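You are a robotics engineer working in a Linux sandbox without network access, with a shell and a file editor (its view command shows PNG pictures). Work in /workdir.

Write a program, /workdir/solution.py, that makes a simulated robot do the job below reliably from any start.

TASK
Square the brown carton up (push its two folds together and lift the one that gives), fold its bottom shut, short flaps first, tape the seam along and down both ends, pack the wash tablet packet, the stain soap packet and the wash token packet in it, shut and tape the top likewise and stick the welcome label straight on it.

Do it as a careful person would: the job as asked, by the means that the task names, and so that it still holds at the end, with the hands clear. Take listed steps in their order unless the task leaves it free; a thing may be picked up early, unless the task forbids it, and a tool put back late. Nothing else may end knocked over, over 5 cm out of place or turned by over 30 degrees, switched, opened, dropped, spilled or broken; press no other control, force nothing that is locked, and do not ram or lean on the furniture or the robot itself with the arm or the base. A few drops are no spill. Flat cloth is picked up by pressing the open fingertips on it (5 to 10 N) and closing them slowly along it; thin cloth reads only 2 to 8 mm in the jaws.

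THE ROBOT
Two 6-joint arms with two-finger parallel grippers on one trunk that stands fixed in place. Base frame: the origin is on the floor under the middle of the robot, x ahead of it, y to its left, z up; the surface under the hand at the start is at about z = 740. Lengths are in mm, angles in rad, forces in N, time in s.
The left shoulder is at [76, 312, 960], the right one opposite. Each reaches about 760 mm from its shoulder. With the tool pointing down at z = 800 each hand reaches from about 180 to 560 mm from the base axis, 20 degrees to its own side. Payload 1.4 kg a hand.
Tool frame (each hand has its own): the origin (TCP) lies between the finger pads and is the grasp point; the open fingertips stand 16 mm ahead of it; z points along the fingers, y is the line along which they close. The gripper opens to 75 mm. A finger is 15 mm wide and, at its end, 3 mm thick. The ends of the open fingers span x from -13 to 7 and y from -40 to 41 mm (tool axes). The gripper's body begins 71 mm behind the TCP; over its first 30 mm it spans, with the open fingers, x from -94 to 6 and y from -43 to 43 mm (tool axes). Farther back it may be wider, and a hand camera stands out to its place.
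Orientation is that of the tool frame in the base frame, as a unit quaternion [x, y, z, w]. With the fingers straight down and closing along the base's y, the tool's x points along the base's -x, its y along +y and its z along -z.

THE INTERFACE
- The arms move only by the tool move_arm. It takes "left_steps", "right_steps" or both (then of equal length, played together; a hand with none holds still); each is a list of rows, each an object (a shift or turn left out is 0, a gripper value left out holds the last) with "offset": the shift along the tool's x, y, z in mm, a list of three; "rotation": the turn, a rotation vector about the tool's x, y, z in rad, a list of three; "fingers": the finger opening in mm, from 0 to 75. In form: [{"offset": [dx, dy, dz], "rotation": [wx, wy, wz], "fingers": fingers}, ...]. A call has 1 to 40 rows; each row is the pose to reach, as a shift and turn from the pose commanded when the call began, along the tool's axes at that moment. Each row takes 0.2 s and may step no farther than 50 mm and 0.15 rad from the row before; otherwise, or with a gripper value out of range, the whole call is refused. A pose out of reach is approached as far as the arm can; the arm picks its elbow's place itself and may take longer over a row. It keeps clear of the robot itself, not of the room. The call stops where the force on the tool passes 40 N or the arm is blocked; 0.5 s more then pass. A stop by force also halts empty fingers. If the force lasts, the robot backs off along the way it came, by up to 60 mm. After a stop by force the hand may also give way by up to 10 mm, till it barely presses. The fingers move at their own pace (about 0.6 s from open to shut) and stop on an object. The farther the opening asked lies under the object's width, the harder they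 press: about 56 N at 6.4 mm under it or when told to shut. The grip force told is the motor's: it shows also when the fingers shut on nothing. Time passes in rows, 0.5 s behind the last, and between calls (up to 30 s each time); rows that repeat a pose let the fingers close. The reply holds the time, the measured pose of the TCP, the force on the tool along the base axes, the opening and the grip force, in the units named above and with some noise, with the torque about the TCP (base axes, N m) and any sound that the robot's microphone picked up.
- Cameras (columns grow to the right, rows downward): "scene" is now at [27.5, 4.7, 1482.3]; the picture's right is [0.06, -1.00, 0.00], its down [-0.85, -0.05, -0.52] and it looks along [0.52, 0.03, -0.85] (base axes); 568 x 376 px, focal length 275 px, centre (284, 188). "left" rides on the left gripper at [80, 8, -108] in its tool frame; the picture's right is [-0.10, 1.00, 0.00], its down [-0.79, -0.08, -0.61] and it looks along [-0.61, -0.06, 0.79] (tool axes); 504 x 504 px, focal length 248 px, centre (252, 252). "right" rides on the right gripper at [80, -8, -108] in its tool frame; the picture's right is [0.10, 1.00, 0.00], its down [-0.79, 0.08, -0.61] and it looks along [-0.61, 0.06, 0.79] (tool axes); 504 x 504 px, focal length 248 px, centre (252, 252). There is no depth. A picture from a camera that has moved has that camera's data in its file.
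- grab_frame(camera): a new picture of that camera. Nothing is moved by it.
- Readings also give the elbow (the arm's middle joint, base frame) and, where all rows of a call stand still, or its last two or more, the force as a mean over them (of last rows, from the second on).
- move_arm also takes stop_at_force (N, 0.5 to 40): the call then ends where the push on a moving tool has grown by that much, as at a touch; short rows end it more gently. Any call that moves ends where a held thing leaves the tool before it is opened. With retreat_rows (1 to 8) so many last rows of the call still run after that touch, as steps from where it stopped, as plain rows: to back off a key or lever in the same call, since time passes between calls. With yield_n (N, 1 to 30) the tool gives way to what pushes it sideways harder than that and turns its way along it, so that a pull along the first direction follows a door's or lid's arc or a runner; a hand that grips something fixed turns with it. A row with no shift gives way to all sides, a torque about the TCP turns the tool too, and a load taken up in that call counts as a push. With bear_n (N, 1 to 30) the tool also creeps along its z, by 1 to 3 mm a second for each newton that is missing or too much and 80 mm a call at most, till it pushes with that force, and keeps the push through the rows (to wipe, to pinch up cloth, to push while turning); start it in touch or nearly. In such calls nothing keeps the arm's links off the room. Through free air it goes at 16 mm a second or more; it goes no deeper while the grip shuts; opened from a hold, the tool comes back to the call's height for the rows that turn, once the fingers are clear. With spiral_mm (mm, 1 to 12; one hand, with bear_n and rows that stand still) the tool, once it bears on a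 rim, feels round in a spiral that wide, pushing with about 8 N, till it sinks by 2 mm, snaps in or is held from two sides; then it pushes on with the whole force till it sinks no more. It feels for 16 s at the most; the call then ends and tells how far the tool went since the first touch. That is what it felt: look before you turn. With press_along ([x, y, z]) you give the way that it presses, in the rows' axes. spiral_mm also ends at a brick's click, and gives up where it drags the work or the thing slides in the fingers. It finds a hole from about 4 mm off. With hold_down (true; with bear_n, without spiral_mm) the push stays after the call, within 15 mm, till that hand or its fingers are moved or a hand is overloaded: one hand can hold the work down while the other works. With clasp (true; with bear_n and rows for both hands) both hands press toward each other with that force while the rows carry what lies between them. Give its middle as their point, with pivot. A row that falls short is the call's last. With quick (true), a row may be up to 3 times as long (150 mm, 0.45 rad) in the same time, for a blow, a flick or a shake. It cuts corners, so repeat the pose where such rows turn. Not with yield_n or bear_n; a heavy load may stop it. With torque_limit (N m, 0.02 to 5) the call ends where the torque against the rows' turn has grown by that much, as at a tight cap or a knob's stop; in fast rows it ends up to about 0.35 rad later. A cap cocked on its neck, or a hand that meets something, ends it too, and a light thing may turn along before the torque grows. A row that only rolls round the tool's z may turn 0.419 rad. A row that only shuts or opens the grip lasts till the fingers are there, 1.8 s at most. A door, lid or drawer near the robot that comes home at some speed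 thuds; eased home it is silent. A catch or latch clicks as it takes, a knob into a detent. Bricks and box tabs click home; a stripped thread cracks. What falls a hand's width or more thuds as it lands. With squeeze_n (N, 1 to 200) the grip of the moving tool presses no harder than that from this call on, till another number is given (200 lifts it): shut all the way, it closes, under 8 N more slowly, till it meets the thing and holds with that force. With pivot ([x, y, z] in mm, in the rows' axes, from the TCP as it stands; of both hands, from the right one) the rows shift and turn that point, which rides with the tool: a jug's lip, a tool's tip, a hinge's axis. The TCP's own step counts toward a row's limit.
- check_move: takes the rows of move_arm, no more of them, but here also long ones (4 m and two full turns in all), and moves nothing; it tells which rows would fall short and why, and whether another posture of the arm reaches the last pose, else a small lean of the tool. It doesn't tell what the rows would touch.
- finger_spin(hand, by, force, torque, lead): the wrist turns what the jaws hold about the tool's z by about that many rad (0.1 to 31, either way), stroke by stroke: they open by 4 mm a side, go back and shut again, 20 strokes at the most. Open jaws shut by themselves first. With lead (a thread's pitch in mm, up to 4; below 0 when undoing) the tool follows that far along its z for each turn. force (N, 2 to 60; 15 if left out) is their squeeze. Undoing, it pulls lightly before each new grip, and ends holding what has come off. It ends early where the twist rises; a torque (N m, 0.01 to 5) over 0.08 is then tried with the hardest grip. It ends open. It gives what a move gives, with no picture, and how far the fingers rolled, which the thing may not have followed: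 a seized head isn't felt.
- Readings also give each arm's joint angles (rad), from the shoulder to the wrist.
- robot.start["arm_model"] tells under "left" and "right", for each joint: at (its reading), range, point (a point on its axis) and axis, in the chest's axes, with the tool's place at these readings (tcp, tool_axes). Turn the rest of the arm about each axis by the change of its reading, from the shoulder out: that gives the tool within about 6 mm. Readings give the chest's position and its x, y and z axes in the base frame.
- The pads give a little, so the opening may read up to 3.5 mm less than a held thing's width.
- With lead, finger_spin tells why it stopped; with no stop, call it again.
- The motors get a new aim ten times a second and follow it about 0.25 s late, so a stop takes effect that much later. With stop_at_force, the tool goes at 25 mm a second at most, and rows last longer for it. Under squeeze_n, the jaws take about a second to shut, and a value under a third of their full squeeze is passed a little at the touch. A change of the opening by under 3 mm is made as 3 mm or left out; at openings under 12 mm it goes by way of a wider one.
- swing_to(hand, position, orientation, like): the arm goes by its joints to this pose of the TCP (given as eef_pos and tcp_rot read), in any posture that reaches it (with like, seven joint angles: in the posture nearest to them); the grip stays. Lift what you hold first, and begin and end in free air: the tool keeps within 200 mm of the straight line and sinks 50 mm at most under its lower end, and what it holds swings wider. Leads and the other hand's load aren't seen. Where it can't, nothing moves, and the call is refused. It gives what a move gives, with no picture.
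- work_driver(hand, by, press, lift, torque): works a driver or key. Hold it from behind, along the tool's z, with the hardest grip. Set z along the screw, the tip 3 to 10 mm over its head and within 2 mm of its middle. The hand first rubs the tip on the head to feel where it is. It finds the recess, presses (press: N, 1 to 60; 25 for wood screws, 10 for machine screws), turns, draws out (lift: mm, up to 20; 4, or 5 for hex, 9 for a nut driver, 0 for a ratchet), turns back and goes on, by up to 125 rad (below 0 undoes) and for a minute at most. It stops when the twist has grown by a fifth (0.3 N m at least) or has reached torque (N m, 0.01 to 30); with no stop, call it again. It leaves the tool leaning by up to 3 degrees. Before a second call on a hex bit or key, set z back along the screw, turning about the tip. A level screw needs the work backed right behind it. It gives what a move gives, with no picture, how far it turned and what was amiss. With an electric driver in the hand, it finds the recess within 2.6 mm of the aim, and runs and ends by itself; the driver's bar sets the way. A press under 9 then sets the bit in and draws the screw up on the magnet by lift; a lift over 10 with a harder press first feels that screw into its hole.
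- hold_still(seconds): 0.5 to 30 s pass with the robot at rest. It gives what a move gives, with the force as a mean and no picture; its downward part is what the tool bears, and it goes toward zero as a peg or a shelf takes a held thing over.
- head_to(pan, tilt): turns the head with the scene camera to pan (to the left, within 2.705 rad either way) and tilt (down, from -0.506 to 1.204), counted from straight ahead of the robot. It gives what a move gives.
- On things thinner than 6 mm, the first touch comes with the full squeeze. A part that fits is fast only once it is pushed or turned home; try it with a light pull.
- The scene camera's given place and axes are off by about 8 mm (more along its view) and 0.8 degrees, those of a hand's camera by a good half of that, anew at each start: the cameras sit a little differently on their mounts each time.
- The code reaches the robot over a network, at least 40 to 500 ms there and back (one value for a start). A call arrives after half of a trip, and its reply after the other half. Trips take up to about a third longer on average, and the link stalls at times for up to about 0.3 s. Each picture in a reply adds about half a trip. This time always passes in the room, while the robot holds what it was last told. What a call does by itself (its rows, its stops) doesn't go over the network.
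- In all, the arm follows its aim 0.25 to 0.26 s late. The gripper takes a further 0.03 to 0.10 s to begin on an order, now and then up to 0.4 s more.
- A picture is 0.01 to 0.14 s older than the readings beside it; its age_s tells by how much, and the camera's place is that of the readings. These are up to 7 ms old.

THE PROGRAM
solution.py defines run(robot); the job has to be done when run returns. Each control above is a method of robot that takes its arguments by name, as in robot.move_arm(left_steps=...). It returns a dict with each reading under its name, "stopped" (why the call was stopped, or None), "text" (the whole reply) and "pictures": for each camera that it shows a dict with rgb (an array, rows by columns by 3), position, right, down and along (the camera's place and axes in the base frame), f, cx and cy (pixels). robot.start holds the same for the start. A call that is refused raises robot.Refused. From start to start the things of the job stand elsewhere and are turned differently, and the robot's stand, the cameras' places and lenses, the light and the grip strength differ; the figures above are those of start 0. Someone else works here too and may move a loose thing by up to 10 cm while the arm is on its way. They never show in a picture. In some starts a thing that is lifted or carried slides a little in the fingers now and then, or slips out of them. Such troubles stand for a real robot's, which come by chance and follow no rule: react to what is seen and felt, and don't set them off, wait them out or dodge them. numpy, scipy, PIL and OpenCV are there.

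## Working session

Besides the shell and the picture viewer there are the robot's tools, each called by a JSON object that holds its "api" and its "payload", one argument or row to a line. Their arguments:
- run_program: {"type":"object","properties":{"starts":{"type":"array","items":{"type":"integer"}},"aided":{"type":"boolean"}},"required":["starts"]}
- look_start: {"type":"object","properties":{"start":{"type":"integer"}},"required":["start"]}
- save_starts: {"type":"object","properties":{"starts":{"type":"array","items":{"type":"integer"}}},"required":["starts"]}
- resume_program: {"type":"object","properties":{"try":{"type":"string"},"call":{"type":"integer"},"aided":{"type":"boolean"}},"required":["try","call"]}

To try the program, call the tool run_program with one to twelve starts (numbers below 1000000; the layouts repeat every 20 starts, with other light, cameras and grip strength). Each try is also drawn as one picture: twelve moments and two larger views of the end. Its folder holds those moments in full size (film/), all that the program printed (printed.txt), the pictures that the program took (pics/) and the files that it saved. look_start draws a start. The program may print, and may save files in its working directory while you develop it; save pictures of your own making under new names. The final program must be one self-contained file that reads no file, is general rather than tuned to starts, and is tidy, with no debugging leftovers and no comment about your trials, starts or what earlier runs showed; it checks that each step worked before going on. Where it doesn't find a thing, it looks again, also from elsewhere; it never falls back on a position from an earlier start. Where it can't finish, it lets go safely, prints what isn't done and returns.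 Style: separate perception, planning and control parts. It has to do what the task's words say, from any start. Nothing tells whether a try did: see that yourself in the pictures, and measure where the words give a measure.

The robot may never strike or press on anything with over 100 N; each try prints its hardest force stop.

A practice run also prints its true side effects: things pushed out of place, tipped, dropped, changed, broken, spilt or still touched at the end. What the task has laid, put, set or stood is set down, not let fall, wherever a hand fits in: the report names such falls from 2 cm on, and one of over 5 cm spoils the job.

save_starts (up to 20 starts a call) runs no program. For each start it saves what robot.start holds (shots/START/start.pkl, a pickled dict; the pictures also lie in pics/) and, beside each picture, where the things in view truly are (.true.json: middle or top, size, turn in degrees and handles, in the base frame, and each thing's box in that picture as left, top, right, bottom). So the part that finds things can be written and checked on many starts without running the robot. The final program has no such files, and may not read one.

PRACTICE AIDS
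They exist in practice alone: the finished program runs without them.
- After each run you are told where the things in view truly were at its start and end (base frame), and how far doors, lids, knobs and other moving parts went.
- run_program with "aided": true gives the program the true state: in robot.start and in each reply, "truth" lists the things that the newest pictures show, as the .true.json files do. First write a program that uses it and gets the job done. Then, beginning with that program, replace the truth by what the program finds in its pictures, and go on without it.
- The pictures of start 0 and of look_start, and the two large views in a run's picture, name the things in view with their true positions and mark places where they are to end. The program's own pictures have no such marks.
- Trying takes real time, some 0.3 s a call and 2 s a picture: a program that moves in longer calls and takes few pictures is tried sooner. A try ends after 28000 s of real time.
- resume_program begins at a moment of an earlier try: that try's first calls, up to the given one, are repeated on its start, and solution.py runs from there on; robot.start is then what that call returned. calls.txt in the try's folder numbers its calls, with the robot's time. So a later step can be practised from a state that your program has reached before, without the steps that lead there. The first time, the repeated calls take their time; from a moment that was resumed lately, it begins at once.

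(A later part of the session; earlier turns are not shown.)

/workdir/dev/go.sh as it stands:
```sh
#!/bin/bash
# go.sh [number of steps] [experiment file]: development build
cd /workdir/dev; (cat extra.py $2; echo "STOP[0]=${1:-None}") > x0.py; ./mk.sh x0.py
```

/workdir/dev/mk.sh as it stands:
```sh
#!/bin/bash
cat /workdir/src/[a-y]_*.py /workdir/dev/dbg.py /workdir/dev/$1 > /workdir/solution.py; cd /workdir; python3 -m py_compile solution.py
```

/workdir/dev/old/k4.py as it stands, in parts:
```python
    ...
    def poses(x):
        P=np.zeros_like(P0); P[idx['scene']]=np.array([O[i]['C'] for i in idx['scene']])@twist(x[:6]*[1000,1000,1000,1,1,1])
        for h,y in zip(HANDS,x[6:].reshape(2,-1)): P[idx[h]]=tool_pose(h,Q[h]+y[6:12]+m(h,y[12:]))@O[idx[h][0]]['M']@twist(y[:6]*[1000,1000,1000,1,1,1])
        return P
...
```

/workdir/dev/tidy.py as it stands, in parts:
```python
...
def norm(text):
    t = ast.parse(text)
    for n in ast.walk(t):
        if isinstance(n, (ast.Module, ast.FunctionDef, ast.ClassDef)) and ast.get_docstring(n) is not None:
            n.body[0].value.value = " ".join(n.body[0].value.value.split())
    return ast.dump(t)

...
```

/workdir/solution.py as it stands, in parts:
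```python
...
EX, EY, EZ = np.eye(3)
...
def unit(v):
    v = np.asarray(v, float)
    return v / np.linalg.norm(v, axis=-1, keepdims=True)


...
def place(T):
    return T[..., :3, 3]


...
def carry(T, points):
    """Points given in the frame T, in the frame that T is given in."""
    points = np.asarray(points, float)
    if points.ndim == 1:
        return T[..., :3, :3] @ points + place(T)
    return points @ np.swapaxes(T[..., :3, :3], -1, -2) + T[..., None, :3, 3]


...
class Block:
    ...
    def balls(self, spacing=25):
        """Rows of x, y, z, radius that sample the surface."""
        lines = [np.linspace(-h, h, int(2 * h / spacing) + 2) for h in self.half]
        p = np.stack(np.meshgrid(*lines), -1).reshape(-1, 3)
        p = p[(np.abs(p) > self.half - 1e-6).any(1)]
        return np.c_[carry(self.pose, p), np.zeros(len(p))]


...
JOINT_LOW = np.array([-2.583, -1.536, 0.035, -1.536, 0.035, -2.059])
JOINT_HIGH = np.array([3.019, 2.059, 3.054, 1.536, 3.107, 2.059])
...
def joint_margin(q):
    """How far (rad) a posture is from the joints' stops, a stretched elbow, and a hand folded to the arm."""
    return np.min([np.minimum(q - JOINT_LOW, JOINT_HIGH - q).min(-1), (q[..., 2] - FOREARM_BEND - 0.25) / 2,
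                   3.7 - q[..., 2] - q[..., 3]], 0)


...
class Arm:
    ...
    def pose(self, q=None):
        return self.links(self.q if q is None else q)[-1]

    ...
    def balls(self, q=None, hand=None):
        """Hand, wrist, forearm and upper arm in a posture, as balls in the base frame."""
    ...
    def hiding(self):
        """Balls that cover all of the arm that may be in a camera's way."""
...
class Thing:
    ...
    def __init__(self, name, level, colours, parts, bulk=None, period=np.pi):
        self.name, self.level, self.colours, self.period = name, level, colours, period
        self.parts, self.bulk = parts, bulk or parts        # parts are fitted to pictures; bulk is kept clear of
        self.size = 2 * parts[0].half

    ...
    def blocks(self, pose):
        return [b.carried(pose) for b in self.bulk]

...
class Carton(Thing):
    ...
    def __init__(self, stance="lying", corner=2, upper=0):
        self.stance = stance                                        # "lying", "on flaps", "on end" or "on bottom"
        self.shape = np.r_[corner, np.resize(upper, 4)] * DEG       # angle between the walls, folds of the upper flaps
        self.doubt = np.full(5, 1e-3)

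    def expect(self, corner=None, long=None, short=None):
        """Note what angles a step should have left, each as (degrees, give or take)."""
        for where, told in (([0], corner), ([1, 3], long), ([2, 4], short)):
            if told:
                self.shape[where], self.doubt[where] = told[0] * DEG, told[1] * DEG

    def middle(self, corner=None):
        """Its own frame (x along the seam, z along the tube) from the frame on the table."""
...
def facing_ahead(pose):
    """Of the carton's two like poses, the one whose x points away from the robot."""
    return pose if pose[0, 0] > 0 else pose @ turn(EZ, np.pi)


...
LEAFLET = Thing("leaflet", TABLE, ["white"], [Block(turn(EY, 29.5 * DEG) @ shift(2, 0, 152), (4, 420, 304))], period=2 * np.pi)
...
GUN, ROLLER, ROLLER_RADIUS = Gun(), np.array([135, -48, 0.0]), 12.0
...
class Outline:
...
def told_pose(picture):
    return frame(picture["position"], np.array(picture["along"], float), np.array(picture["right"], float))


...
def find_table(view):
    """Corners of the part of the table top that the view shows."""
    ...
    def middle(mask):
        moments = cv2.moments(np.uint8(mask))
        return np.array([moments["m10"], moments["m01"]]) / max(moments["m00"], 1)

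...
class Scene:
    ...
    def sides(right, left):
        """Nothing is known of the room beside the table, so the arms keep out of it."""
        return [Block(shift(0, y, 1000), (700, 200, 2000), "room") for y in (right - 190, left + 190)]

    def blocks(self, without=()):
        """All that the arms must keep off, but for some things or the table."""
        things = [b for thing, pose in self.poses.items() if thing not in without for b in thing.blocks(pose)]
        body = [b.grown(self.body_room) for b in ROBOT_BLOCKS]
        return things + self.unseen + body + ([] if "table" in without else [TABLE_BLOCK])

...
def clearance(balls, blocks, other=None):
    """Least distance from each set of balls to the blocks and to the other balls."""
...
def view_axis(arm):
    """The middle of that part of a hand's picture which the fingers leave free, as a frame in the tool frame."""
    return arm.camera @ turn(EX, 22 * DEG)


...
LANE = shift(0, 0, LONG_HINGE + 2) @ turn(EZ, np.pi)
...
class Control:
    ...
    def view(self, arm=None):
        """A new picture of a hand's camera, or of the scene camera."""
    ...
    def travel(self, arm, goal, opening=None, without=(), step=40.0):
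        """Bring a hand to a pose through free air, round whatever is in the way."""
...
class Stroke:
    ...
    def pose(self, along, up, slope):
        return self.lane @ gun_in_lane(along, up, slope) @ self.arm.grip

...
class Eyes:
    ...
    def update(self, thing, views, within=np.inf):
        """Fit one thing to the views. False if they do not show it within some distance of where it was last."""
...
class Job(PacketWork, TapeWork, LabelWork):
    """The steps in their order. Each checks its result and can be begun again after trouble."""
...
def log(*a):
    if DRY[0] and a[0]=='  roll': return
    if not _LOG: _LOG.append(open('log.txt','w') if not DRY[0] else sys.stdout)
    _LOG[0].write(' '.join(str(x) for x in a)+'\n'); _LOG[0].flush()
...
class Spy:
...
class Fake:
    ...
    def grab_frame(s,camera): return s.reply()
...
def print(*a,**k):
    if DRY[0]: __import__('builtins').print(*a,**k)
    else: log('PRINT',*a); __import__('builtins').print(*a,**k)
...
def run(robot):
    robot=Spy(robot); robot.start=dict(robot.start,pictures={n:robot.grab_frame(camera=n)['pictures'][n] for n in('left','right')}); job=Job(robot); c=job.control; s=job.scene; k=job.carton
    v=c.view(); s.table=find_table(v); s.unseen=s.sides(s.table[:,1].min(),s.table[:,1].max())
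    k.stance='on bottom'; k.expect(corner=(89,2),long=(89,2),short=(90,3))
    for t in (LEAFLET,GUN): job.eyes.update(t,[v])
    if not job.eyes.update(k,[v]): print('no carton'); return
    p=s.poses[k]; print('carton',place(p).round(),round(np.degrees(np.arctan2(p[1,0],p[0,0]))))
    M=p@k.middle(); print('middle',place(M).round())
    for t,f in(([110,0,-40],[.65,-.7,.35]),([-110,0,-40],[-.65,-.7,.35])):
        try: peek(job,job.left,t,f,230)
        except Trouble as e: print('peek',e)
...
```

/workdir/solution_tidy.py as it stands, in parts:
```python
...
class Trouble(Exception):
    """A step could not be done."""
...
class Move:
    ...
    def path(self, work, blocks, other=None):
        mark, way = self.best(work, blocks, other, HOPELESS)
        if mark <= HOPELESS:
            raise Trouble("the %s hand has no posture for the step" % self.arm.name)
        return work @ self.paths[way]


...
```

```bash
cd /workdir/dev; python3 - <<'E'
import cv2,numpy as np
a=cv2.imread('../runs/149_start149/pics/813_left.png')[0:150,120:300]; b=cv2.imread('../runs/149_start149/pics/811_left.png')[80:260,150:366]
f=lambda i:cv2.resize(np.clip((i/255.)**.65*255,0,255).astype('uint8')[::-1,::-1],(600,500),interpolation=cv2.INTER_CUBIC)
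cv2.imwrite('/tmp/a.png',np.hstack([f(a),f(b)]))
E
cat ../src/n_stroke.py
```

```text
class Stroke:
    """Leads the tape gun's roller round the carton; its touches correct the lane, and the tape's sounds are counted."""

    def __init__(self, control, lane):
        self.control, self.arm, self.lane = control, control.right, lane
        self.roller = Contact(self.arm, carry(inv(self.arm.grip), ROLLER))
        self.first_sound = len(control.sounds)

    def pose(self, along, up, slope):
        return self.lane @ gun_in_lane(along, up, slope) @ self.arm.grip

    def at(self):
        return carry(inv(self.lane), self.roller.at())

    def heard(self, sound):
        return " ".join(self.control.sounds[self.first_sound:]).count(sound)

    def roll(self, along, up, slope, push=(0, 0), feel=10.0, gain=0.6):
        """Lead the roller to a place; where it pushes, it keeps to the surface that it has met."""
        goal, force = np.array([along, 0.0, up]), np.array([push[0], 0.0, push[1]])
        normal = unit(force + 1e-9) * np.any(force)
        goal += normal * np.clip((self.at() - goal) @ normal, -feel, feel)
        easing, hold = np.any(self.roller.normal) and not np.any(force), self.control.aim(self.arm.other)
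        command = self.roller.command(self.pose(goal[0], goal[2], slope), self.lane[:3, :3] @ force)
        try:
            self.control.follow({self.arm: command}, 15 if easing else 6)
            self.roller.learn(gain)
        except Trouble:
            if not easing or "blocked" not in (self.control.halted or ""):      # an arm that only sheds its push can seem blocked
                raise
            self.control.follow({self.arm.other: hold}, 10)
        if (self.at() - [along, 0, up]) @ normal > 22:
            raise Trouble("the carton gave way under the tape gun")

    def stick(self, along, up, slope, way):
        """Press the roller on an end wall until the tape is heard to stick. Returns the push to go on with."""
        before = self.heard("rip")
        self.roll(along, up, slope, (2.5 * way, 0), feel=0)
        for force in (4, 5, 6, 7):
            self.roll(along, up, slope, (force * way, 0))
            if self.heard("rip") > before:
                break
        return max(ROLLING_FORCE, force + 0.5) * way, 0

    def up_far_end(self):
        for _ in range(2):
            self.roll(-END - 20, -START_DEPTH, 95)
        push = self.stick(-END, -START_DEPTH, 95, 1)
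        self.lane = self.lane @ shift(np.clip(self.at()[0] + END - 1, -15, 15), 0, 0)
        for up, slope in ((-22, 94), (-13, 92), (-5, 91)):
            self.roll(-END, up, slope, push)
        self.roll(-END, -2, 90)
        for _ in range(3):
            self.roll(-END + 2, 17, 90)
            if self.at()[2] > 13:
                break
        for _ in range(4):
            self.roll(-102, 15, 88, (0, -1), feel=0, gain=0.8)
            if self.at()[0] > -107:
                break
        for force in (ROLLING_FORCE, 9):
            self.roll(-102, 12, 88, (0, -force))

    def down_near_end(self):
        self.lane = self.lane @ shift(0, 0, np.clip(self.at()[2] + 1 - ROLLER_RADIUS, -10, 10))
        self.roll(END - 12, 13, 40, gain=0.3)
        self.roll(END + 4, 6, 39, gain=0.5)
        for _ in range(4):
            self.roll(END + 7, -14, 38, gain=0.7)
            if self.at()[2] < -9:
                break
        push = self.stick(END, -13, 38, -1)
        for up in (-23, -33, -CUT_DEPTH, -CUT_DEPTH):
            self.roll(END, up, 38, push)

    def cut(self):
        """Tip the gun against the near end until its blade is heard to cut, and take it away."""
        before = self.heard("snap")
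        for slope in range(44, 75, 6):
            self.roll(END, -CUT_DEPTH, slope, (-ROLLING_FORCE, 0))
            if self.heard("snap") > before:
                break
        self.roll(END + 30, -38, 55)
```

View /tmp/a.png

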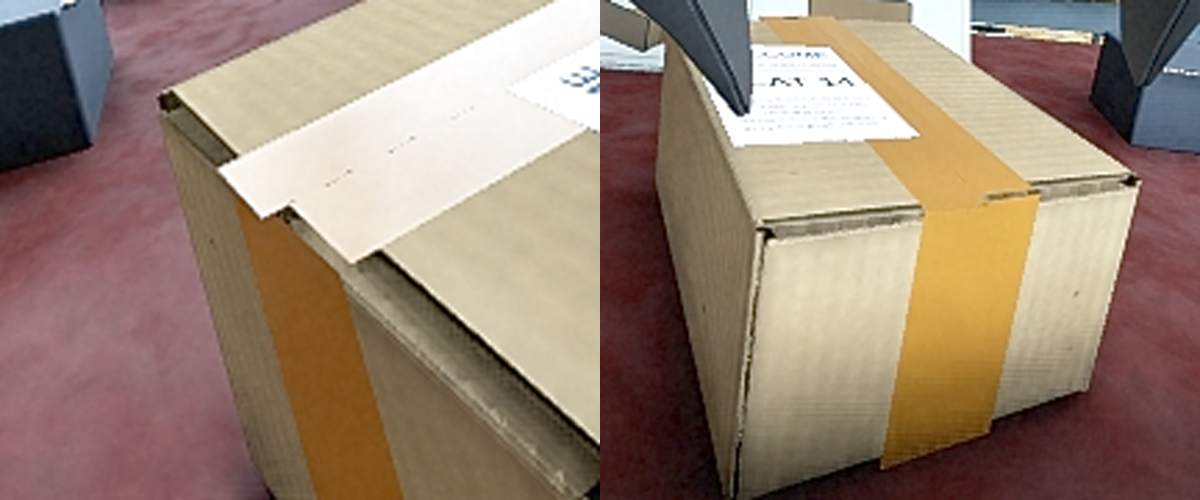

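```bash
cd /workdir/dev; cat > e_ends.py <<'E'
def peek2(job,arm,target,frm,name):
    lane=facing_ahead(job.scene.poses[job.carton])@job.carton.middle()@LANE; t=carry(lane,target); d=lane[:3,:3]@unit(frm)
    rng=np.random.default_rng(1); q=rng.uniform(JOINT_LOW+.15,JOINT_HIGH-.15,(150000,6)); q[:,0]=rng.uniform(-1,1.5,len(q))
    for sd in (.15,.08,.04,0):
        q=q[joint_margin(q)>.12]
        E=arm.pose(q)@view_axis(arm); s=t-place(E); r=np.linalg.norm(s,axis=1); s=unit(s)
        c=np.arccos(np.clip(-s@d,-1,1))+np.abs(r-210)/400+3*np.maximum(0,np.arccos(np.clip((s*E[:,:3,2]).sum(1),-1,1))-.2)
        o=np.argsort(c)[:1500]; o=o[clearance(arm.balls(q[o]),job.scene.blocks(),arm.other.hiding())>35][:60]
        q=np.repeat(q[o],200,0); q[1:]+=rng.normal(0,sd,q[1:].shape)
    log('peek',c[o[0]],r[o[0]],-s[o[0]]@lane[:3,:3])
    job.control.travel(arm,arm.pose(q[0])); p=job.control.robot.grab_frame(camera=arm.name)['pictures'][arm.name]
    a=np.array([p['right'],p['down'],p['along']]); pr=lambda x:(lambda v:v[:2]/v[2]*p['f']+[p['cx'],p['cy']])(a@(x-np.array(p['position'])))
    u=pr(t); w=pr(t+20*EZ)-u; M=cv2.getRotationMatrix2D(tuple(map(float,u)),np.degrees(np.arctan2(w[0],-w[1])),1.3); M[:,2]+=150-u
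    cv2.imwrite(name+'.png',np.clip((cv2.warpAffine(np.ascontiguousarray(p['rgb'][...,::-1]).astype('uint8'),M,(300,300),flags=cv2.INTER_CUBIC)/255.)**.7*255,0,255).astype('uint8'))
def run(robot):
    robot=Spy(robot); robot.start=dict(robot.start,pictures={n:robot.grab_frame(camera=n)['pictures'][n] for n in('left','right')}); job=Job(robot); c=job.control; s=job.scene; k=job.carton
    v=c.view(); s.table=find_table(v); s.unseen=s.sides(s.table[:,1].min(),s.table[:,1].max())
    k.stance='on bottom'; k.expect(corner=(89,2),long=(89,2),short=(90,3))
    for t in (LEAFLET,GUN): job.eyes.update(t,[v])
    if not job.eyes.update(k,[v]): print('no carton'); return
    y=np.sign((facing_ahead(s.poses[k])@k.middle()@LANE)[1,1]); cross=abs(s.poses[k][0,0])<.5
    for t,f,n in(([110,0,-45],[.75,.55*y,.35],'end_a'),([-110,0,-45],[-.75,.55*y,.35],'end_b')):
        arm=job.left
        if cross:
            f=[f[0],0,.6]
            if (facing_ahead(s.poses[k])@k.middle()@LANE)[1,0]*t[0]<0: arm=job.right
        try: peek2(job,arm,t,f,n)
        except Trouble as e: print('peek',e)
E
./go.sh None e_ends.py; grep -n "^import\|^from" ../solution.py | tr '\n' ';'
```

```text
6:import contextlib;7:import copy;8:import functools;9:import itertools;10:import re;12:import cv2;13:import numpy as np;14:from scipy import ndimage;15:from scipy.spatial import ConvexHull, KDTree;16:from scipy.spatial.transform import Rotation;3051:import pickle,glob,sys,os,time;
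```

{"api": "resume_program", "payload": {
  "try": "147_start148",
  "call": 742
}}

```text
start 148: the program ran to its end; ended at 1237 s after 8 calls; force stops 0; side effects: none; picture: runs/150_start148/film.png
truly, at the start (base frame, mm): brown carton middle [476.0, 97.0, 742.0], turned -90.0 degrees; wash tablet packet middle [575.0, 414.0, 758.0], turned -31.0 degrees; brown carton inside top [431.0, 97.0, 818.0], turned -90.0 degrees; stain soap packet middle [348.0, 355.0, 755.0], turned 94.0 degrees; wash token packet middle [683.0, 122.0, 755.0], turned -36.0 degrees; brown carton back bottom flap middle [387.0, -53.0, 751.0], turned to 0.0 degrees (shut 90.0, open 0.0); brown carton left bottom flap middle [391.0, 132.0, 748.0], turned to 0.0 degrees (shut 90.0, open 0.0); brown carton left wall middle [476.0, 132.0, 748.0], turned to 2.0 degrees (shut 90.0, open 0.0); brown carton front bottom flap middle [387.0, 97.0, 742.0], turned to 0.0 degrees (shut 90.0, open 0.0); brown carton back wall middle [476.0, -53.0, 751.0], turned to 178.0 degrees (shut 90.0, open 0.0); brown carton left top flap middle [561.0, 132.0, 748.0], turned to 0.0 degrees (shut 90.0, open 0.0); brown carton front top flap middle [565.0, 97.0, 742.0], turned to 0.0 degrees (shut 90.0, open 0.0); brown carton back top flap middle [564.0, -53.0, 751.0], turned to 0.0 degrees (shut 90.0, open 0.0); label feeder middle [616.0, -235.0, 777.0], turned -90.0 degrees
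truly, at the end (base frame, mm): welcome label middle [436.0, 112.0, 845.0], turned -79.0 degrees; brown carton left top flap middle [520.0, 89.0, 838.0], turned to 91.9 degrees (shut 90.0, open 0.0); brown carton left wall middle [557.0, 98.0, 792.0], turned to 87.4 degrees (shut 90.0, open 0.0); brown carton back top flap middle [437.0, 114.0, 843.0], turned to 90.4 degrees (shut 90.0, open 0.0); brown carton front top flap middle [458.0, 40.0, 843.0], turned to 90.2 degrees (shut 90.0, open 0.0); brown carton back wall middle [429.0, 152.0, 792.0], turned to 92.6 degrees (shut 90.0, open 0.0); brown carton right top flap middle [374.0, 64.0, 836.0], turned to 94.2 degrees (shut 90.0, open 0.0); leaflet middle [834.0, 100.0, 873.0], turned -90.0 degrees; brown carton right wall middle [337.0, 56.0, 792.0], turned to 87.4 degrees (shut 90.0, open 0.0); red tape gun middle [505.0, -390.0, 769.0], turned -2.0 degrees; label feeder middle [616.0, -235.0, 777.0], turned -90.0 degrees
truly, parts that move: brown carton back bottom flap turns from 90 (shut) to 0 (open) degrees: 0 at the start, -1.5 to 90.5 on the way, 90 at the end; brown carton left bottom flap turns from 90 (shut) to 0 (open) degrees: 0 at the start, -0.6 to 166.7 on the way, 89.7 at the end; brown carton left wall turns from 90 (shut) to 0 (open) degrees: 2 at the start, 2 to 127.3 on the way, 87.4 at the end; brown carton front bottom flap turns from 90 (shut) to 0 (open) degrees: 0 at the start, -1.5 to 90.4 on the way, 90 at the end; brown carton back wall turns from 90 (shut) to 0 (open) degrees: 178 at the start, 52.7 to 178 on the way, 92.6 at the end; brown carton left top flap turns from 90 (shut) to 0 (open) degrees: 0 at the start, -1 to 163.9 on the way, 91.9 at the end; brown carton front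 top flap turns from 90 (shut) to 0 (open) degrees: 0 at the start, -2.1 to 90.4 on the way, 90.2 at the end; brown carton back top flap turns from 90 (shut) to 0 (open) degrees: 0 at the start, -1.6 to 90.4 on the way, 90.4 at the end
```

```bash
cd /workdir/dev; cat > endsheet.py <<'E'
import cv2,glob,sys,os,numpy as np
R=[]
for d in sorted({os.path.dirname(f) for f in glob.glob('/workdir/runs/*/end_?.png')},key=lambda d:int(d.split('start')[-1])):
    I=np.hstack([cv2.imread(d+'/end_%s.png'%k) if os.path.exists(d+'/end_%s.png'%k) else np.zeros((300,300,3),'uint8') for k in 'ab'])
    cv2.putText(I,d.split('start')[-1],(4,22),0,.8,(0,255,255),2); R.append(I)
n=min(3,len(R)); R+=[R[0]*0]*(-len(R)%n)
cv2.imwrite('/tmp/a.png',np.vstack([np.hstack(R[i:i+n]) for i in range(0,len(R),n)]))
E
python3 endsheet.py; grep peek ../runs/150_start148/log.txt
```

```text
peek 0.19046433352895037 234.6189528917067 [ 0.7 -0.5  0.5]
peek 0.5008669905699822 230.38481748965216 [-0.4 -0.7  0.6]
```

View /tmp/a.png

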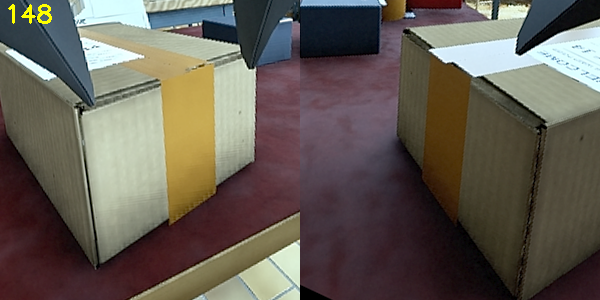

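{"api": "resume_program", "payload": {
  "try": "147_start147",
  "call": 760
}}

```text
start 147: the program crashed; ended at 1369 s after 3 calls; force stops 0; side effects: none; picture: runs/151_start147/film.png
truly, at the start (base frame, mm): brown carton middle [390.0, 8.0, 742.0], turned -74.0 degrees; wash tablet packet middle [590.0, 48.0, 758.0], turned -78.0 degrees; brown carton inside top [347.0, -4.0, 818.0], turned -74.0 degrees; stain soap packet middle [366.0, 242.0, 755.0], turned -95.0 degrees; wash token packet middle [494.0, 202.0, 755.0], turned 11.0 degrees; welcome label middle [596.0, -309.0, 815.0], turned -103.0 degrees; brown carton back bottom flap middle [346.0, -161.0, 751.0], turned to 0.0 degrees (shut 90.0, open 0.0); brown carton back wall middle [431.0, -136.0, 751.0], turned to 178.0 degrees (shut 90.0, open 0.0); brown carton front bottom flap middle [305.0, -16.0, 742.0], turned to 0.0 degrees (shut 90.0, open 0.0); brown carton left wall middle [381.0, 42.0, 748.0], turned to 2.0 degrees (shut 90.0, open 0.0); brown carton left bottom flap middle [299.0, 18.0, 748.0], turned to 0.0 degrees (shut 90.0, open 0.0); brown carton left top flap middle [462.0, 65.0, 748.0], turned to 0.0 degrees (shut 90.0, open 0.0); brown carton front top flap middle [476.0, 32.0, 742.0], turned to 0.0 degrees (shut 90.0, open 0.0); brown carton back top flap middle [517.0, -112.0, 751.0], turned to 0.0 degrees (shut 90.0, open 0.0); label feeder middle [622.0, -315.0, 777.0], turned -103.0 degrees; leaflet middle [749.0, 22.0, 873.0], turned -90.0 degrees
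truly, at the end (base frame, mm): welcome label middle [381.0, 128.0, 845.0], turned -80.0 degrees; red tape gun middle [453.0, -512.0, 769.0], turned 3.0 degrees; brown carton front top flap middle [380.0, 132.0, 843.0], turned to 90.4 degrees (shut 90.0, open 0.0); label feeder middle [622.0, -315.0, 777.0], turned -103.0 degrees; brown carton left top flap middle [317.0, 83.0, 835.0], turned to 96.3 degrees (shut 90.0, open 0.0)
truly, parts that move: brown carton back bottom flap turns from 90 (shut) to 0 (open) degrees: 0 at the start, -2.5 to 90.5 on the way, 90 at the end; brown carton back wall turns from 90 (shut) to 0 (open) degrees: 178 at the start, 45 to 178 on the way, 92.6 at the end; brown carton front bottom flap turns from 90 (shut) to 0 (open) degrees: 0 at the start, -0.5 to 90.5 on the way, 90 at the end; brown carton left wall turns from 90 (shut) to 0 (open) degrees: 2 at the start, 2 to 135 on the way, 87.4 at the end; brown carton left bottom flap turns from 90 (shut) to 0 (open) degrees: 0 at the start, -0.3 to 167.8 on the way, 89.7 at the end; brown carton left top flap turns from 90 (shut) to 0 (open) degrees: 0 at the start, 0 to 166.2 on the way, 96.3 at the end; brown carton front top flap turns from 90 (shut) to 0 (open) degrees: 0 at the start, -2.4 to 90.5 on the way, 90.4 at the end; brown carton back top flap turns from 90 (shut) to 0 (open) degrees: 0 at the start, -2.4 to 90.4 on the way, 90.2 at the end
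Traceback (most recent call last):
  File "solution.py", line 3302, in run
    try: peek2(job,arm,t,f,n)
         ~~~~~^^^^^^^^^^^^^^^
  File "solution.py", line 3285, in peek2
    log('peek',c[o[0]],r[o[0]],-s[o[0]]@lane[:3,:3])
                 ~^^^
IndexError: index 0 is out of bounds for axis 0 with size 0
```

{"api": "resume_program", "payload": {
  "try": "147_start146",
  "call": 789
}}

```text
start 146: the program ran to its end; ended at 1532 s after 8 calls; force stops 0; side effects: none; picture: runs/152_start146/film.png
truly, at the start (base frame, mm): brown carton middle [282.0, 65.0, 742.0], turned -63.0 degrees; wash tablet packet middle [458.0, 297.0, 758.0], turned -94.0 degrees; brown carton inside top [242.0, 45.0, 818.0], turned -63.0 degrees; stain soap packet middle [273.0, 295.0, 755.0], turned -131.0 degrees; wash token packet middle [517.0, 146.0, 755.0], turned -36.0 degrees; welcome label middle [402.0, -262.0, 815.0], turned -114.0 degrees; brown carton back bottom flap middle [270.0, -108.0, 751.0], turned to 0.0 degrees (shut 90.0, open 0.0); brown carton back wall middle [349.0, -69.0, 751.0], turned to 178.0 degrees (shut 90.0, open 0.0); brown carton left top flap middle [342.0, 135.0, 748.0], turned to 0.0 degrees (shut 90.0, open 0.0); brown carton front bottom flap middle [202.0, 25.0, 742.0], turned to 0.0 degrees (shut 90.0, open 0.0); brown carton left bottom flap middle [190.0, 59.0, 748.0], turned to 0.0 degrees (shut 90.0, open 0.0); brown carton left wall middle [266.0, 97.0, 748.0], turned to 2.0 degrees (shut 90.0, open 0.0); brown carton front top flap middle [361.0, 105.0, 742.0], turned to 0.0 degrees (shut 90.0, open 0.0); brown carton back top flap middle [428.0, -29.0, 751.0], turned to 0.0 degrees (shut 90.0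, open 0.0); label feeder middle [426.0, -272.0, 777.0], turned -114.0 degrees; leaflet middle [722.0, 91.0, 873.0], turned -93.0 degrees
truly, at the end (base frame, mm): brown carton middle [384.0, 201.0, 792.0], turned 11.0 degrees; welcome label middle [389.0, 163.0, 845.0], turned -79.0 degrees; brown carton right top flap middle [475.0, 139.0, 837.0], turned to 93.4 degrees (shut 90.0, open 0.0); brown carton right wall middle [512.0, 148.0, 792.0], turned to 87.4 degrees (shut 90.0, open 0.0); brown carton front top flap middle [391.0, 163.0, 843.0], turned to 90.4 degrees (shut 90.0, open 0.0); brown carton back top flap middle [413.0, 89.0, 843.0], turned to 90.2 degrees (shut 90.0, open 0.0); brown carton back wall middle [420.0, 51.0, 792.0], turned to 92.6 degrees (shut 90.0, open 0.0); brown carton left top flap middle [329.0, 113.0, 835.0], turned to 96.5 degrees (shut 90.0, open 0.0); leaflet middle [722.0, 91.0, 873.0], turned -93.0 degrees; brown carton left wall middle [292.0, 104.0, 792.0], turned to 87.4 degrees (shut 90.0, open 0.0); red tape gun middle [412.0, -443.0, 769.0], turned 0.0 degrees; label feeder middle [426.0, -272.0, 777.0], turned -114.0 degrees
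truly, parts that move: brown carton back bottom flap turns from 90 (shut) to 0 (open) degrees: 0 at the start, -2.8 to 90.5 on the way, 90 at the end; brown carton back wall turns from 90 (shut) to 0 (open) degrees: 178 at the start, 49.6 to 178 on the way, 92.6 at the end; brown carton left top flap turns from 90 (shut) to 0 (open) degrees: 0 at the start, 0 to 165.8 on the way, 96.5 at the end; brown carton front bottom flap turns from 90 (shut) to 0 (open) degrees: 0 at the start, 0 to 90.5 on the way, 90 at the end; brown carton left bottom flap turns from 90 (shut) to 0 (open) degrees: 0 at the start, -0.1 to 166.1 on the way, 89.7 at the end; brown carton left wall turns from 90 (shut) to 0 (open) degrees: 2 at the start, 2 to 130.4 on the way, 87.4 at the end; brown carton front top flap turns from 90 (shut) to 0 (open) degrees: 0 at the start, -2.4 to 90.5 on the way, 90.4 at the end; brown carton back top flap turns from 90 (shut) to 0 (open) degrees: 0 at the start, -2.4 to 90.4 on the way, 90.2 at the end
```

{"api": "resume_program", "payload": {
  "try": "147_start145",
  "call": 795
}}

```text
start 145: the program ran to its end; ended at 1380 s after 8 calls; force stops 0; side effects: none; picture: runs/153_start145/film.png
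truly, at the start (base frame, mm): brown carton middle [345.0, 70.0, 742.0], turned -90.0 degrees; wash tablet packet middle [429.0, 314.0, 758.0], turned -83.0 degrees; brown carton inside top [300.0, 70.0, 818.0], turned -90.0 degrees; stain soap packet middle [321.0, 269.0, 755.0], turned 101.0 degrees; wash token packet middle [545.0, 335.0, 755.0], turned 8.0 degrees; welcome label middle [440.0, -285.0, 815.0], turned -90.0 degrees; brown carton back bottom flap middle [256.0, -80.0, 751.0], turned to 0.0 degrees (shut 90.0, open 0.0); brown carton back wall middle [345.0, -80.0, 751.0], turned to 178.0 degrees (shut 90.0, open 0.0); brown carton front bottom flap middle [256.0, 70.0, 742.0], turned to 0.0 degrees (shut 90.0, open 0.0); brown carton left bottom flap middle [260.0, 105.0, 748.0], turned to 0.0 degrees (shut 90.0, open 0.0); brown carton left wall middle [345.0, 105.0, 748.0], turned to 2.0 degrees (shut 90.0, open 0.0); brown carton back top flap middle [434.0, -80.0, 751.0], turned to 0.0 degrees (shut 90.0, open 0.0); brown carton front top flap middle [434.0, 70.0, 742.0], turned to 0.0 degrees (shut 90.0, open 0.0); brown carton left top flap middle [430.0, 105.0, 748.0], turned to 0.0 degrees (shut 90.0, open 0.0); label feeder middle [466.0, -285.0, 777.0], turned -90.0 degrees; leaflet middle [684.0, 50.0, 873.0], turned -90.0 degrees
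truly, at the end (base frame, mm): brown carton middle [377.0, 147.0, 792.0], turned 1.0 degrees; stain soap packet middle [382.0, 100.0, 762.0], turned 2.0 degrees; welcome label middle [377.0, 105.0, 845.0], turned -90.0 degrees; brown carton right top flap middle [456.0, 70.0, 837.0], turned to 93.9 degrees (shut 90.0, open 0.0); brown carton right wall middle [494.0, 72.0, 792.0], turned to 87.4 degrees (shut 90.0, open 0.0); brown carton back top flap middle [386.0, 32.0, 843.0], turned to 90.3 degrees (shut 90.0, open 0.0); brown carton front top flap middle [378.0, 109.0, 843.0], turned to 90.4 degrees (shut 90.0, open 0.0); leaflet middle [684.0, 50.0, 873.0], turned -90.0 degrees; brown carton back wall middle [387.0, -6.0, 792.0], turned to 92.6 degrees (shut 90.0, open 0.0); brown carton left top flap middle [308.0, 71.0, 836.0], turned to 95.0 degrees (shut 90.0, open 0.0); brown carton left wall middle [270.0, 68.0, 792.0], turned to 87.4 degrees (shut 90.0, open 0.0); red tape gun middle [352.0, -438.0, 769.0], turned -2.0 degrees; label feeder middle [466.0, -285.0, 777.0], turned -90.0 degrees
truly, parts that move: brown carton back bottom flap turns from 90 (shut) to 0 (open) degrees: 0 at the start, -0.5 to 90.4 on the way, 90 at the end; brown carton back wall turns from 90 (shut) to 0 (open) degrees: 178 at the start, 45 to 178 on the way, 92.6 at the end; brown carton front bottom flap turns from 90 (shut) to 0 (open) degrees: 0 at the start, -0.8 to 90.5 on the way, 90 at the end; brown carton left bottom flap turns from 90 (shut) to 0 (open) degrees: 0 at the start, -0.4 to 164.3 on the way, 89.7 at the end; brown carton left wall turns from 90 (shut) to 0 (open) degrees: 2 at the start, 2 to 135 on the way, 87.4 at the end; brown carton back top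 flap turns from 90 (shut) to 0 (open) degrees: 0 at the start, -1.7 to 90.4 on the way, 90.3 at the end; brown carton front top flap turns from 90 (shut) to 0 (open) degrees: 0 at the start, -2.6 to 90.5 on the way, 90.4 at the end; brown carton left top flap turns from 90 (shut) to 0 (open) degrees: 0 at the start, -0.2 to 166.7 on the way, 95 at the end
```

{"api": "resume_program", "payload": {
  "try": "147_start144",
  "call": 771
}}

```text
start 144: the program ran to its end; ended at 1424 s after 8 calls; force stops 0; side effects: none; picture: runs/154_start144/film.png
truly, at the start (base frame, mm): brown carton middle [322.0, -10.0, 742.0], turned -108.0 degrees; wash tablet packet middle [298.0, 231.0, 758.0], turned -72.0 degrees; brown carton inside top [280.0, 4.0, 818.0], turned -108.0 degrees; stain soap packet middle [359.0, 350.0, 755.0], turned 21.0 degrees; wash token packet middle [541.0, 126.0, 755.0], turned -7.0 degrees; welcome label middle [517.0, -298.0, 815.0], turned -104.0 degrees; brown carton back wall middle [276.0, -153.0, 751.0], turned to 178.0 degrees (shut 90.0, open 0.0); brown carton back bottom flap middle [191.0, -125.0, 751.0], turned to 0.0 degrees (shut 90.0, open 0.0); brown carton front bottom flap middle [238.0, 17.0, 742.0], turned to 0.0 degrees (shut 90.0, open 0.0); brown carton left wall middle [333.0, 23.0, 748.0], turned to 2.0 degrees (shut 90.0, open 0.0); brown carton left bottom flap middle [252.0, 50.0, 748.0], turned to 0.0 degrees (shut 90.0, open 0.0); brown carton back top flap middle [360.0, -180.0, 751.0], turned to 0.0 degrees (shut 90.0, open 0.0); brown carton front top flap middle [407.0, -38.0, 742.0], turned to 0.0 degrees (shut 90.0, open 0.0); brown carton left top flap middle [414.0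, -3.0, 748.0], turned to 0.0 degrees (shut 90.0, open 0.0); label feeder middle [542.0, -305.0, 777.0], turned -104.0 degrees; leaflet middle [711.0, 16.0, 873.0], turned -89.0 degrees
truly, at the end (base frame, mm): brown carton middle [425.0, 172.0, 792.0], turned 12.0 degrees; welcome label middle [434.0, 131.0, 845.0], turned -78.0 degrees; brown carton right top flap middle [516.0, 112.0, 836.0], turned to 94.9 degrees (shut 90.0, open 0.0); brown carton right wall middle [553.0, 121.0, 792.0], turned to 87.4 degrees (shut 90.0, open 0.0); brown carton front top flap middle [432.0, 135.0, 843.0], turned to 90.4 degrees (shut 90.0, open 0.0); brown carton back top flap middle [454.0, 61.0, 843.0], turned to 90.3 degrees (shut 90.0, open 0.0); brown carton back wall middle [462.0, 23.0, 792.0], turned to 92.6 degrees (shut 90.0, open 0.0); leaflet middle [711.0, 16.0, 873.0], turned -89.0 degrees; brown carton left top flap middle [371.0, 84.0, 835.0], turned to 96.5 degrees (shut 90.0, open 0.0); brown carton left wall middle [334.0, 75.0, 792.0], turned to 87.4 degrees (shut 90.0, open 0.0); red tape gun middle [347.0, -520.0, 769.0], turned 3.0 degrees; label feeder middle [542.0, -305.0, 777.0], turned -104.0 degrees
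truly, parts that move: brown carton back wall turns from 90 (shut) to 0 (open) degrees: 178 at the start, 45 to 178 on the way, 92.6 at the end; brown carton back bottom flap turns from 90 (shut) to 0 (open) degrees: 0 at the start, -2.7 to 90.5 on the way, 90 at the end; brown carton front bottom flap turns from 90 (shut) to 0 (open) degrees: 0 at the start, -0.7 to 90.5 on the way, 90 at the end; brown carton left wall turns from 90 (shut) to 0 (open) degrees: 2 at the start, 2 to 135 on the way, 87.4 at the end; brown carton left bottom flap turns from 90 (shut) to 0 (open) degrees: 0 at the start, -0.4 to 166 on the way, 89.7 at the end; brown carton back top flap turns from 90 (shut) to 0 (open) degrees: 0 at the start, -2.5 to 90.4 on the way, 90.3 at the end; brown carton front top flap turns from 90 (shut) to 0 (open) degrees: 0 at the start, -2.6 to 90.5 on the way, 90.4 at the end; brown carton left top flap turns from 90 (shut) to 0 (open) degrees: 0 at the start, -1.9 to 166.9 on the way, 96.5 at the end
```

{"api": "resume_program", "payload": {
  "try": "147_start143",
  "call": 797
}}

```text
start 143: the program ran to its end; ended at 1605 s after 8 calls; force stops 0; side effects: none; picture: runs/155_start143/film.png
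truly, at the start (base frame, mm): brown carton middle [343.0, 122.0, 742.0], turned -92.0 degrees; wash tablet packet middle [589.0, 393.0, 758.0], turned 78.0 degrees; brown carton inside top [298.0, 124.0, 818.0], turned -92.0 degrees; stain soap packet middle [597.0, 152.0, 755.0], turned -116.0 degrees; wash token packet middle [431.0, 313.0, 755.0], turned -158.0 degrees; welcome label middle [426.0, -238.0, 815.0], turned -89.0 degrees; red tape gun middle [397.0, -412.0, 769.0], turned -12.0 degrees; brown carton left wall middle [344.0, 157.0, 748.0], turned to 2.0 degrees (shut 90.0, open 0.0); brown carton left bottom flap middle [259.0, 160.0, 748.0], turned to 0.0 degrees (shut 90.0, open 0.0); brown carton front bottom flap middle [254.0, 125.0, 742.0], turned to 0.0 degrees (shut 90.0, open 0.0); label feeder middle [452.0, -238.0, 777.0], turned -89.0 degrees; brown carton left top flap middle [429.0, 155.0, 748.0], turned to 0.0 degrees (shut 90.0, open 0.0); brown carton front top flap middle [431.0, 119.0, 742.0], turned to 0.0 degrees (shut 90.0, open 0.0); brown carton back wall middle [338.0, -28.0, 751.0], turned to 178.0 degrees (shut 90.0, open 0.0); brown carton back bottom flap middle [249.0, -25.0, 751.0], turned to 0.0 degrees (shut 90.0, open 0.0); brown carton right wall middle [337.0, -63.0, 744.0], turned to 2.0 degrees (shut 90.0, open 0.0)
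truly, at the end (base frame, mm): brown carton middle [403.0, 168.0, 792.0], turned 11.0 degrees; welcome label middle [414.0, 130.0, 845.0], turned -80.0 degrees; brown carton right top flap middle [493.0, 106.0, 836.0], turned to 94.7 degrees (shut 90.0, open 0.0); brown carton right wall middle [530.0, 114.0, 792.0], turned to 87.4 degrees (shut 90.0, open 0.0); brown carton front top flap middle [410.0, 131.0, 843.0], turned to 90.4 degrees (shut 90.0, open 0.0); brown carton back top flap middle [430.0, 56.0, 843.0], turned to 90.3 degrees (shut 90.0, open 0.0); brown carton back wall middle [437.0, 19.0, 792.0], turned to 92.6 degrees (shut 90.0, open 0.0); leaflet middle [768.0, 113.0, 873.0], turned -89.0 degrees; brown carton left top flap middle [347.0, 82.0, 835.0], turned to 96.5 degrees (shut 90.0, open 0.0); brown carton left wall middle [310.0, 73.0, 792.0], turned to 87.4 degrees (shut 90.0, open 0.0); red tape gun middle [398.0, -413.0, 769.0], turned -12.0 degrees; label feeder middle [452.0, -238.0, 777.0], turned -89.0 degrees
truly, parts that move: brown carton left wall turns from 90 (shut) to 0 (open) degrees: 2 at the start, 2 to 135 on the way, 87.4 at the end; brown carton left bottom flap turns from 90 (shut) to 0 (open) degrees: 0 at the start, 0 to 166.8 on the way, 89.7 at the end; brown carton front bottom flap turns from 90 (shut) to 0 (open) degrees: 0 at the start, -0.7 to 90.5 on the way, 90 at the end; brown carton left top flap turns from 90 (shut) to 0 (open) degrees: 0 at the start, 0 to 170.3 on the way, 96.5 at the end; brown carton front top flap turns from 90 (shut) to 0 (open) degrees: 0 at the start, -1.6 to 90.5 on the way, 90.4 at the end; brown carton back wall turns from 90 (shut) to 0 (open) degrees: 178 at the start,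 45 to 178 on the way, 92.6 at the end; brown carton back bottom flap turns from 90 (shut) to 0 (open) degrees: 0 at the start, -2 to 90.5 on the way, 90 at the end; brown carton right wall turns from 90 (shut) to 0 (open) degrees: 2 at the start, 2 to 135 on the way, 87.4 at the end
```

```bash
cd /workdir/dev; cat ../runs/151_start147/log.txt; python3 endsheet.py
```

```text
SEE #3 leaflet 1.88 [648  22   1]
SEE #3 tape gun 1.93 [ 452 -501    2]
SEE #3 carton 2.00 [390  94  10] [88 89 90 89 90]
```

View /tmp/a.png

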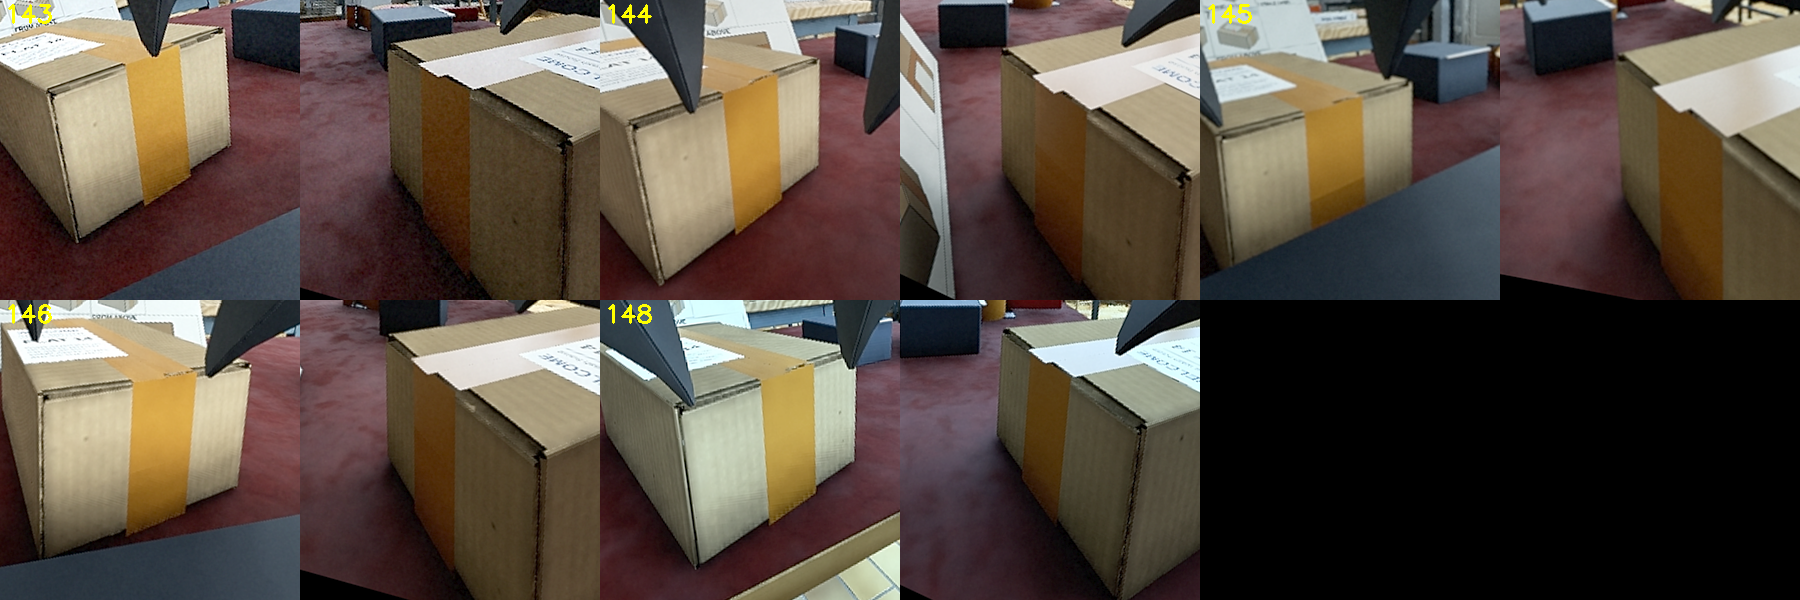

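```bash
cd /workdir/dev; python3 - <<'E'
s=open('e_ends.py').read()
s=s.replace("o=np.argsort(c)[:1500]; o=o[clearance(arm.balls(q[o]),job.scene.blocks(),arm.other.hiding())>35][:60]",
"o=np.argsort(c)[:12000]; o=np.concatenate([p[clearance(arm.balls(q[p]),job.scene.blocks(),arm.other.hiding())>30] for p in np.array_split(o,12)])[:60]")
s=s.replace("        q=np.repeat(q[o],200,0); q[1:]+=rng.normal(0,sd,q[1:].shape)","        if not len(o): raise Trouble('no posture')\n        q=np.repeat(q[o],200,0); q[1:]+=rng.normal(0,sd,q[1:].shape)")
s=s.replace("    for t in (LEAFLET,GUN): job.eyes.update(t,[v])","    for t in (LEAFLET,GUN): job.eyes.update(t,[v])\n    log('table',s.table.round())")
open('e_ends.py','w').write(s)
E
./go.sh None e_ends.py
```

```text
(no output)
```

{"api": "resume_program", "payload": {
  "try": "147_start147",
  "call": 760
}}

```text
start 147: the program ran to its end; ended at 1419 s after 8 calls; force stops 0; side effects: none; picture: runs/156_start147/film.png
truly, at the start (base frame, mm): brown carton middle [390.0, 8.0, 742.0], turned -74.0 degrees; wash tablet packet middle [590.0, 48.0, 758.0], turned -78.0 degrees; brown carton inside top [347.0, -4.0, 818.0], turned -74.0 degrees; stain soap packet middle [366.0, 242.0, 755.0], turned -95.0 degrees; wash token packet middle [494.0, 202.0, 755.0], turned 11.0 degrees; welcome label middle [596.0, -309.0, 815.0], turned -103.0 degrees; brown carton back bottom flap middle [346.0, -161.0, 751.0], turned to 0.0 degrees (shut 90.0, open 0.0); brown carton back wall middle [431.0, -136.0, 751.0], turned to 178.0 degrees (shut 90.0, open 0.0); brown carton front bottom flap middle [305.0, -16.0, 742.0], turned to 0.0 degrees (shut 90.0, open 0.0); brown carton left wall middle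 [381.0, 42.0, 748.0], turned to 2.0 degrees (shut 90.0, open 0.0); brown carton left bottom flap middle [299.0, 18.0, 748.0], turned to 0.0 degrees (shut 90.0, open 0.0); brown carton left top flap middle [462.0, 65.0, 748.0], turned to 0.0 degrees (shut 90.0, open 0.0); brown carton front top flap middle [476.0, 32.0, 742.0], turned to 0.0 degrees (shut 90.0, open 0.0); brown carton back top flap middle [517.0, -112.0, 751.0], turned to 0.0 degrees (shut 90.0, open 0.0); label feeder middle [622.0, -315.0, 777.0], turned -103.0 degrees; leaflet middle [749.0, 22.0, 873.0], turned -90.0 degrees
truly, at the end (base frame, mm): brown carton middle [374.0, 169.0, 792.0], turned 10.0 degrees; welcome label middle [381.0, 128.0, 845.0], turned -80.0 degrees; brown carton right top flap middle [463.0, 106.0, 837.0], turned to 93.8 degrees (shut 90.0, open 0.0); brown carton right wall middle [500.0, 114.0, 792.0], turned to 87.4 degrees (shut 90.0, open 0.0); brown carton front top flap middle [380.0, 132.0, 843.0], turned to 90.4 degrees (shut 90.0, open 0.0); brown carton back top flap middle [400.0, 57.0, 843.0], turned to 90.2 degrees (shut 90.0, open 0.0); brown carton left top flap middle [317.0, 83.0, 835.0], turned to 96.3 degrees (shut 90.0, open 0.0); leaflet middle [749.0, 22.0, 873.0], turned -90.0 degrees; brown carton left wall middle [280.0, 74.0, 792.0], turned to 87.4 degrees (shut 90.0, open 0.0); red tape gun middle [453.0, -512.0, 769.0], turned 3.0 degrees; label feeder middle [622.0, -315.0, 777.0], turned -103.0 degrees
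truly, parts that move: brown carton back bottom flap turns from 90 (shut) to 0 (open) degrees: 0 at the start, 0 to 0 on the way, 0 at the end; brown carton back wall turns from 90 (shut) to 0 (open) degrees: 178 at the start, 92.6 to 178 on the way, 92.6 at the end; brown carton front bottom flap turns from 90 (shut) to 0 (open) degrees: 0 at the start, 0 to 0 on the way, 0 at the end; brown carton left wall turns from 90 (shut) to 0 (open) degrees: 2 at the start, 2 to 87.4 on the way, 87.4 at the end; brown carton left bottom flap turns from 90 (shut) to 0 (open) degrees: 0 at the start, 0 to 0 on the way, 0 at the end; brown carton left top flap turns from 90 (shut) to 0 (open) degrees: 0 at the start, 0 to 96.3 on the way, 96.3 at the end; brown carton front top flap turns from 90 (shut) to 0 (open) degrees: 0 at the start, 0 to 90.4 on the way, 90.4 at the end; brown carton back top flap turns from 90 (shut) to 0 (open) degrees: 0 at the start, 0 to 90.2 on the way, 90.2 at the end
```

```bash
cd /workdir; cat $(ls -d runs/*_start147 | sort -t/ -k2 -n | tail -1)/log.txt
```

```text
SEE #3 leaflet 1.91 [648  22   0]
SEE #3 tape gun 1.93 [ 454 -502    2]
table [[ 886. -363.]
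 [ 886. -358.]
 [ 886. -344.]
 [ 886.  430.]
 [ 885.  477.]
 [ 885.  487.]
 [ 879.  490.]
 [ 872.  493.]
 [ 859.  495.]
 [ 661.  495.]
 [ 253.  486.]
 [ 220.  485.]
 [ 217.  484.]
 [ 210.  475.]
 [ 207.  410.]
 [ 201.  162.]
 [ 201.  139.]
 [ 205. -665.]
 [ 211. -675.]
 [ 215. -676.]
 [ 237. -677.]
 [ 484. -677.]
 [ 535. -677.]
 [ 840. -677.]
 [ 847. -674.]
 [ 853. -672.]
 [ 860. -669.]
 [ 866. -667.]
 [ 873. -655.]
 [ 880. -563.]]
SEE #3 carton 2.00 [390  94  10] [88 89 90 89 90]
peek 0.16091198512549798 235.30328029708105 [ 0.7 -0.5  0.4]
   #5 t1396 l [222 111 861] lag [ 2 -1  1] F [ 2 -1  1] w 74.9 m0.30
peek 0.3724199913072374 225.6960605764363 [-0.5 -0.7  0.5]
   #7 t1418 l [538 153 884] lag [1 1 0] F [-7  0 -1] w 74.9 m0.19
```

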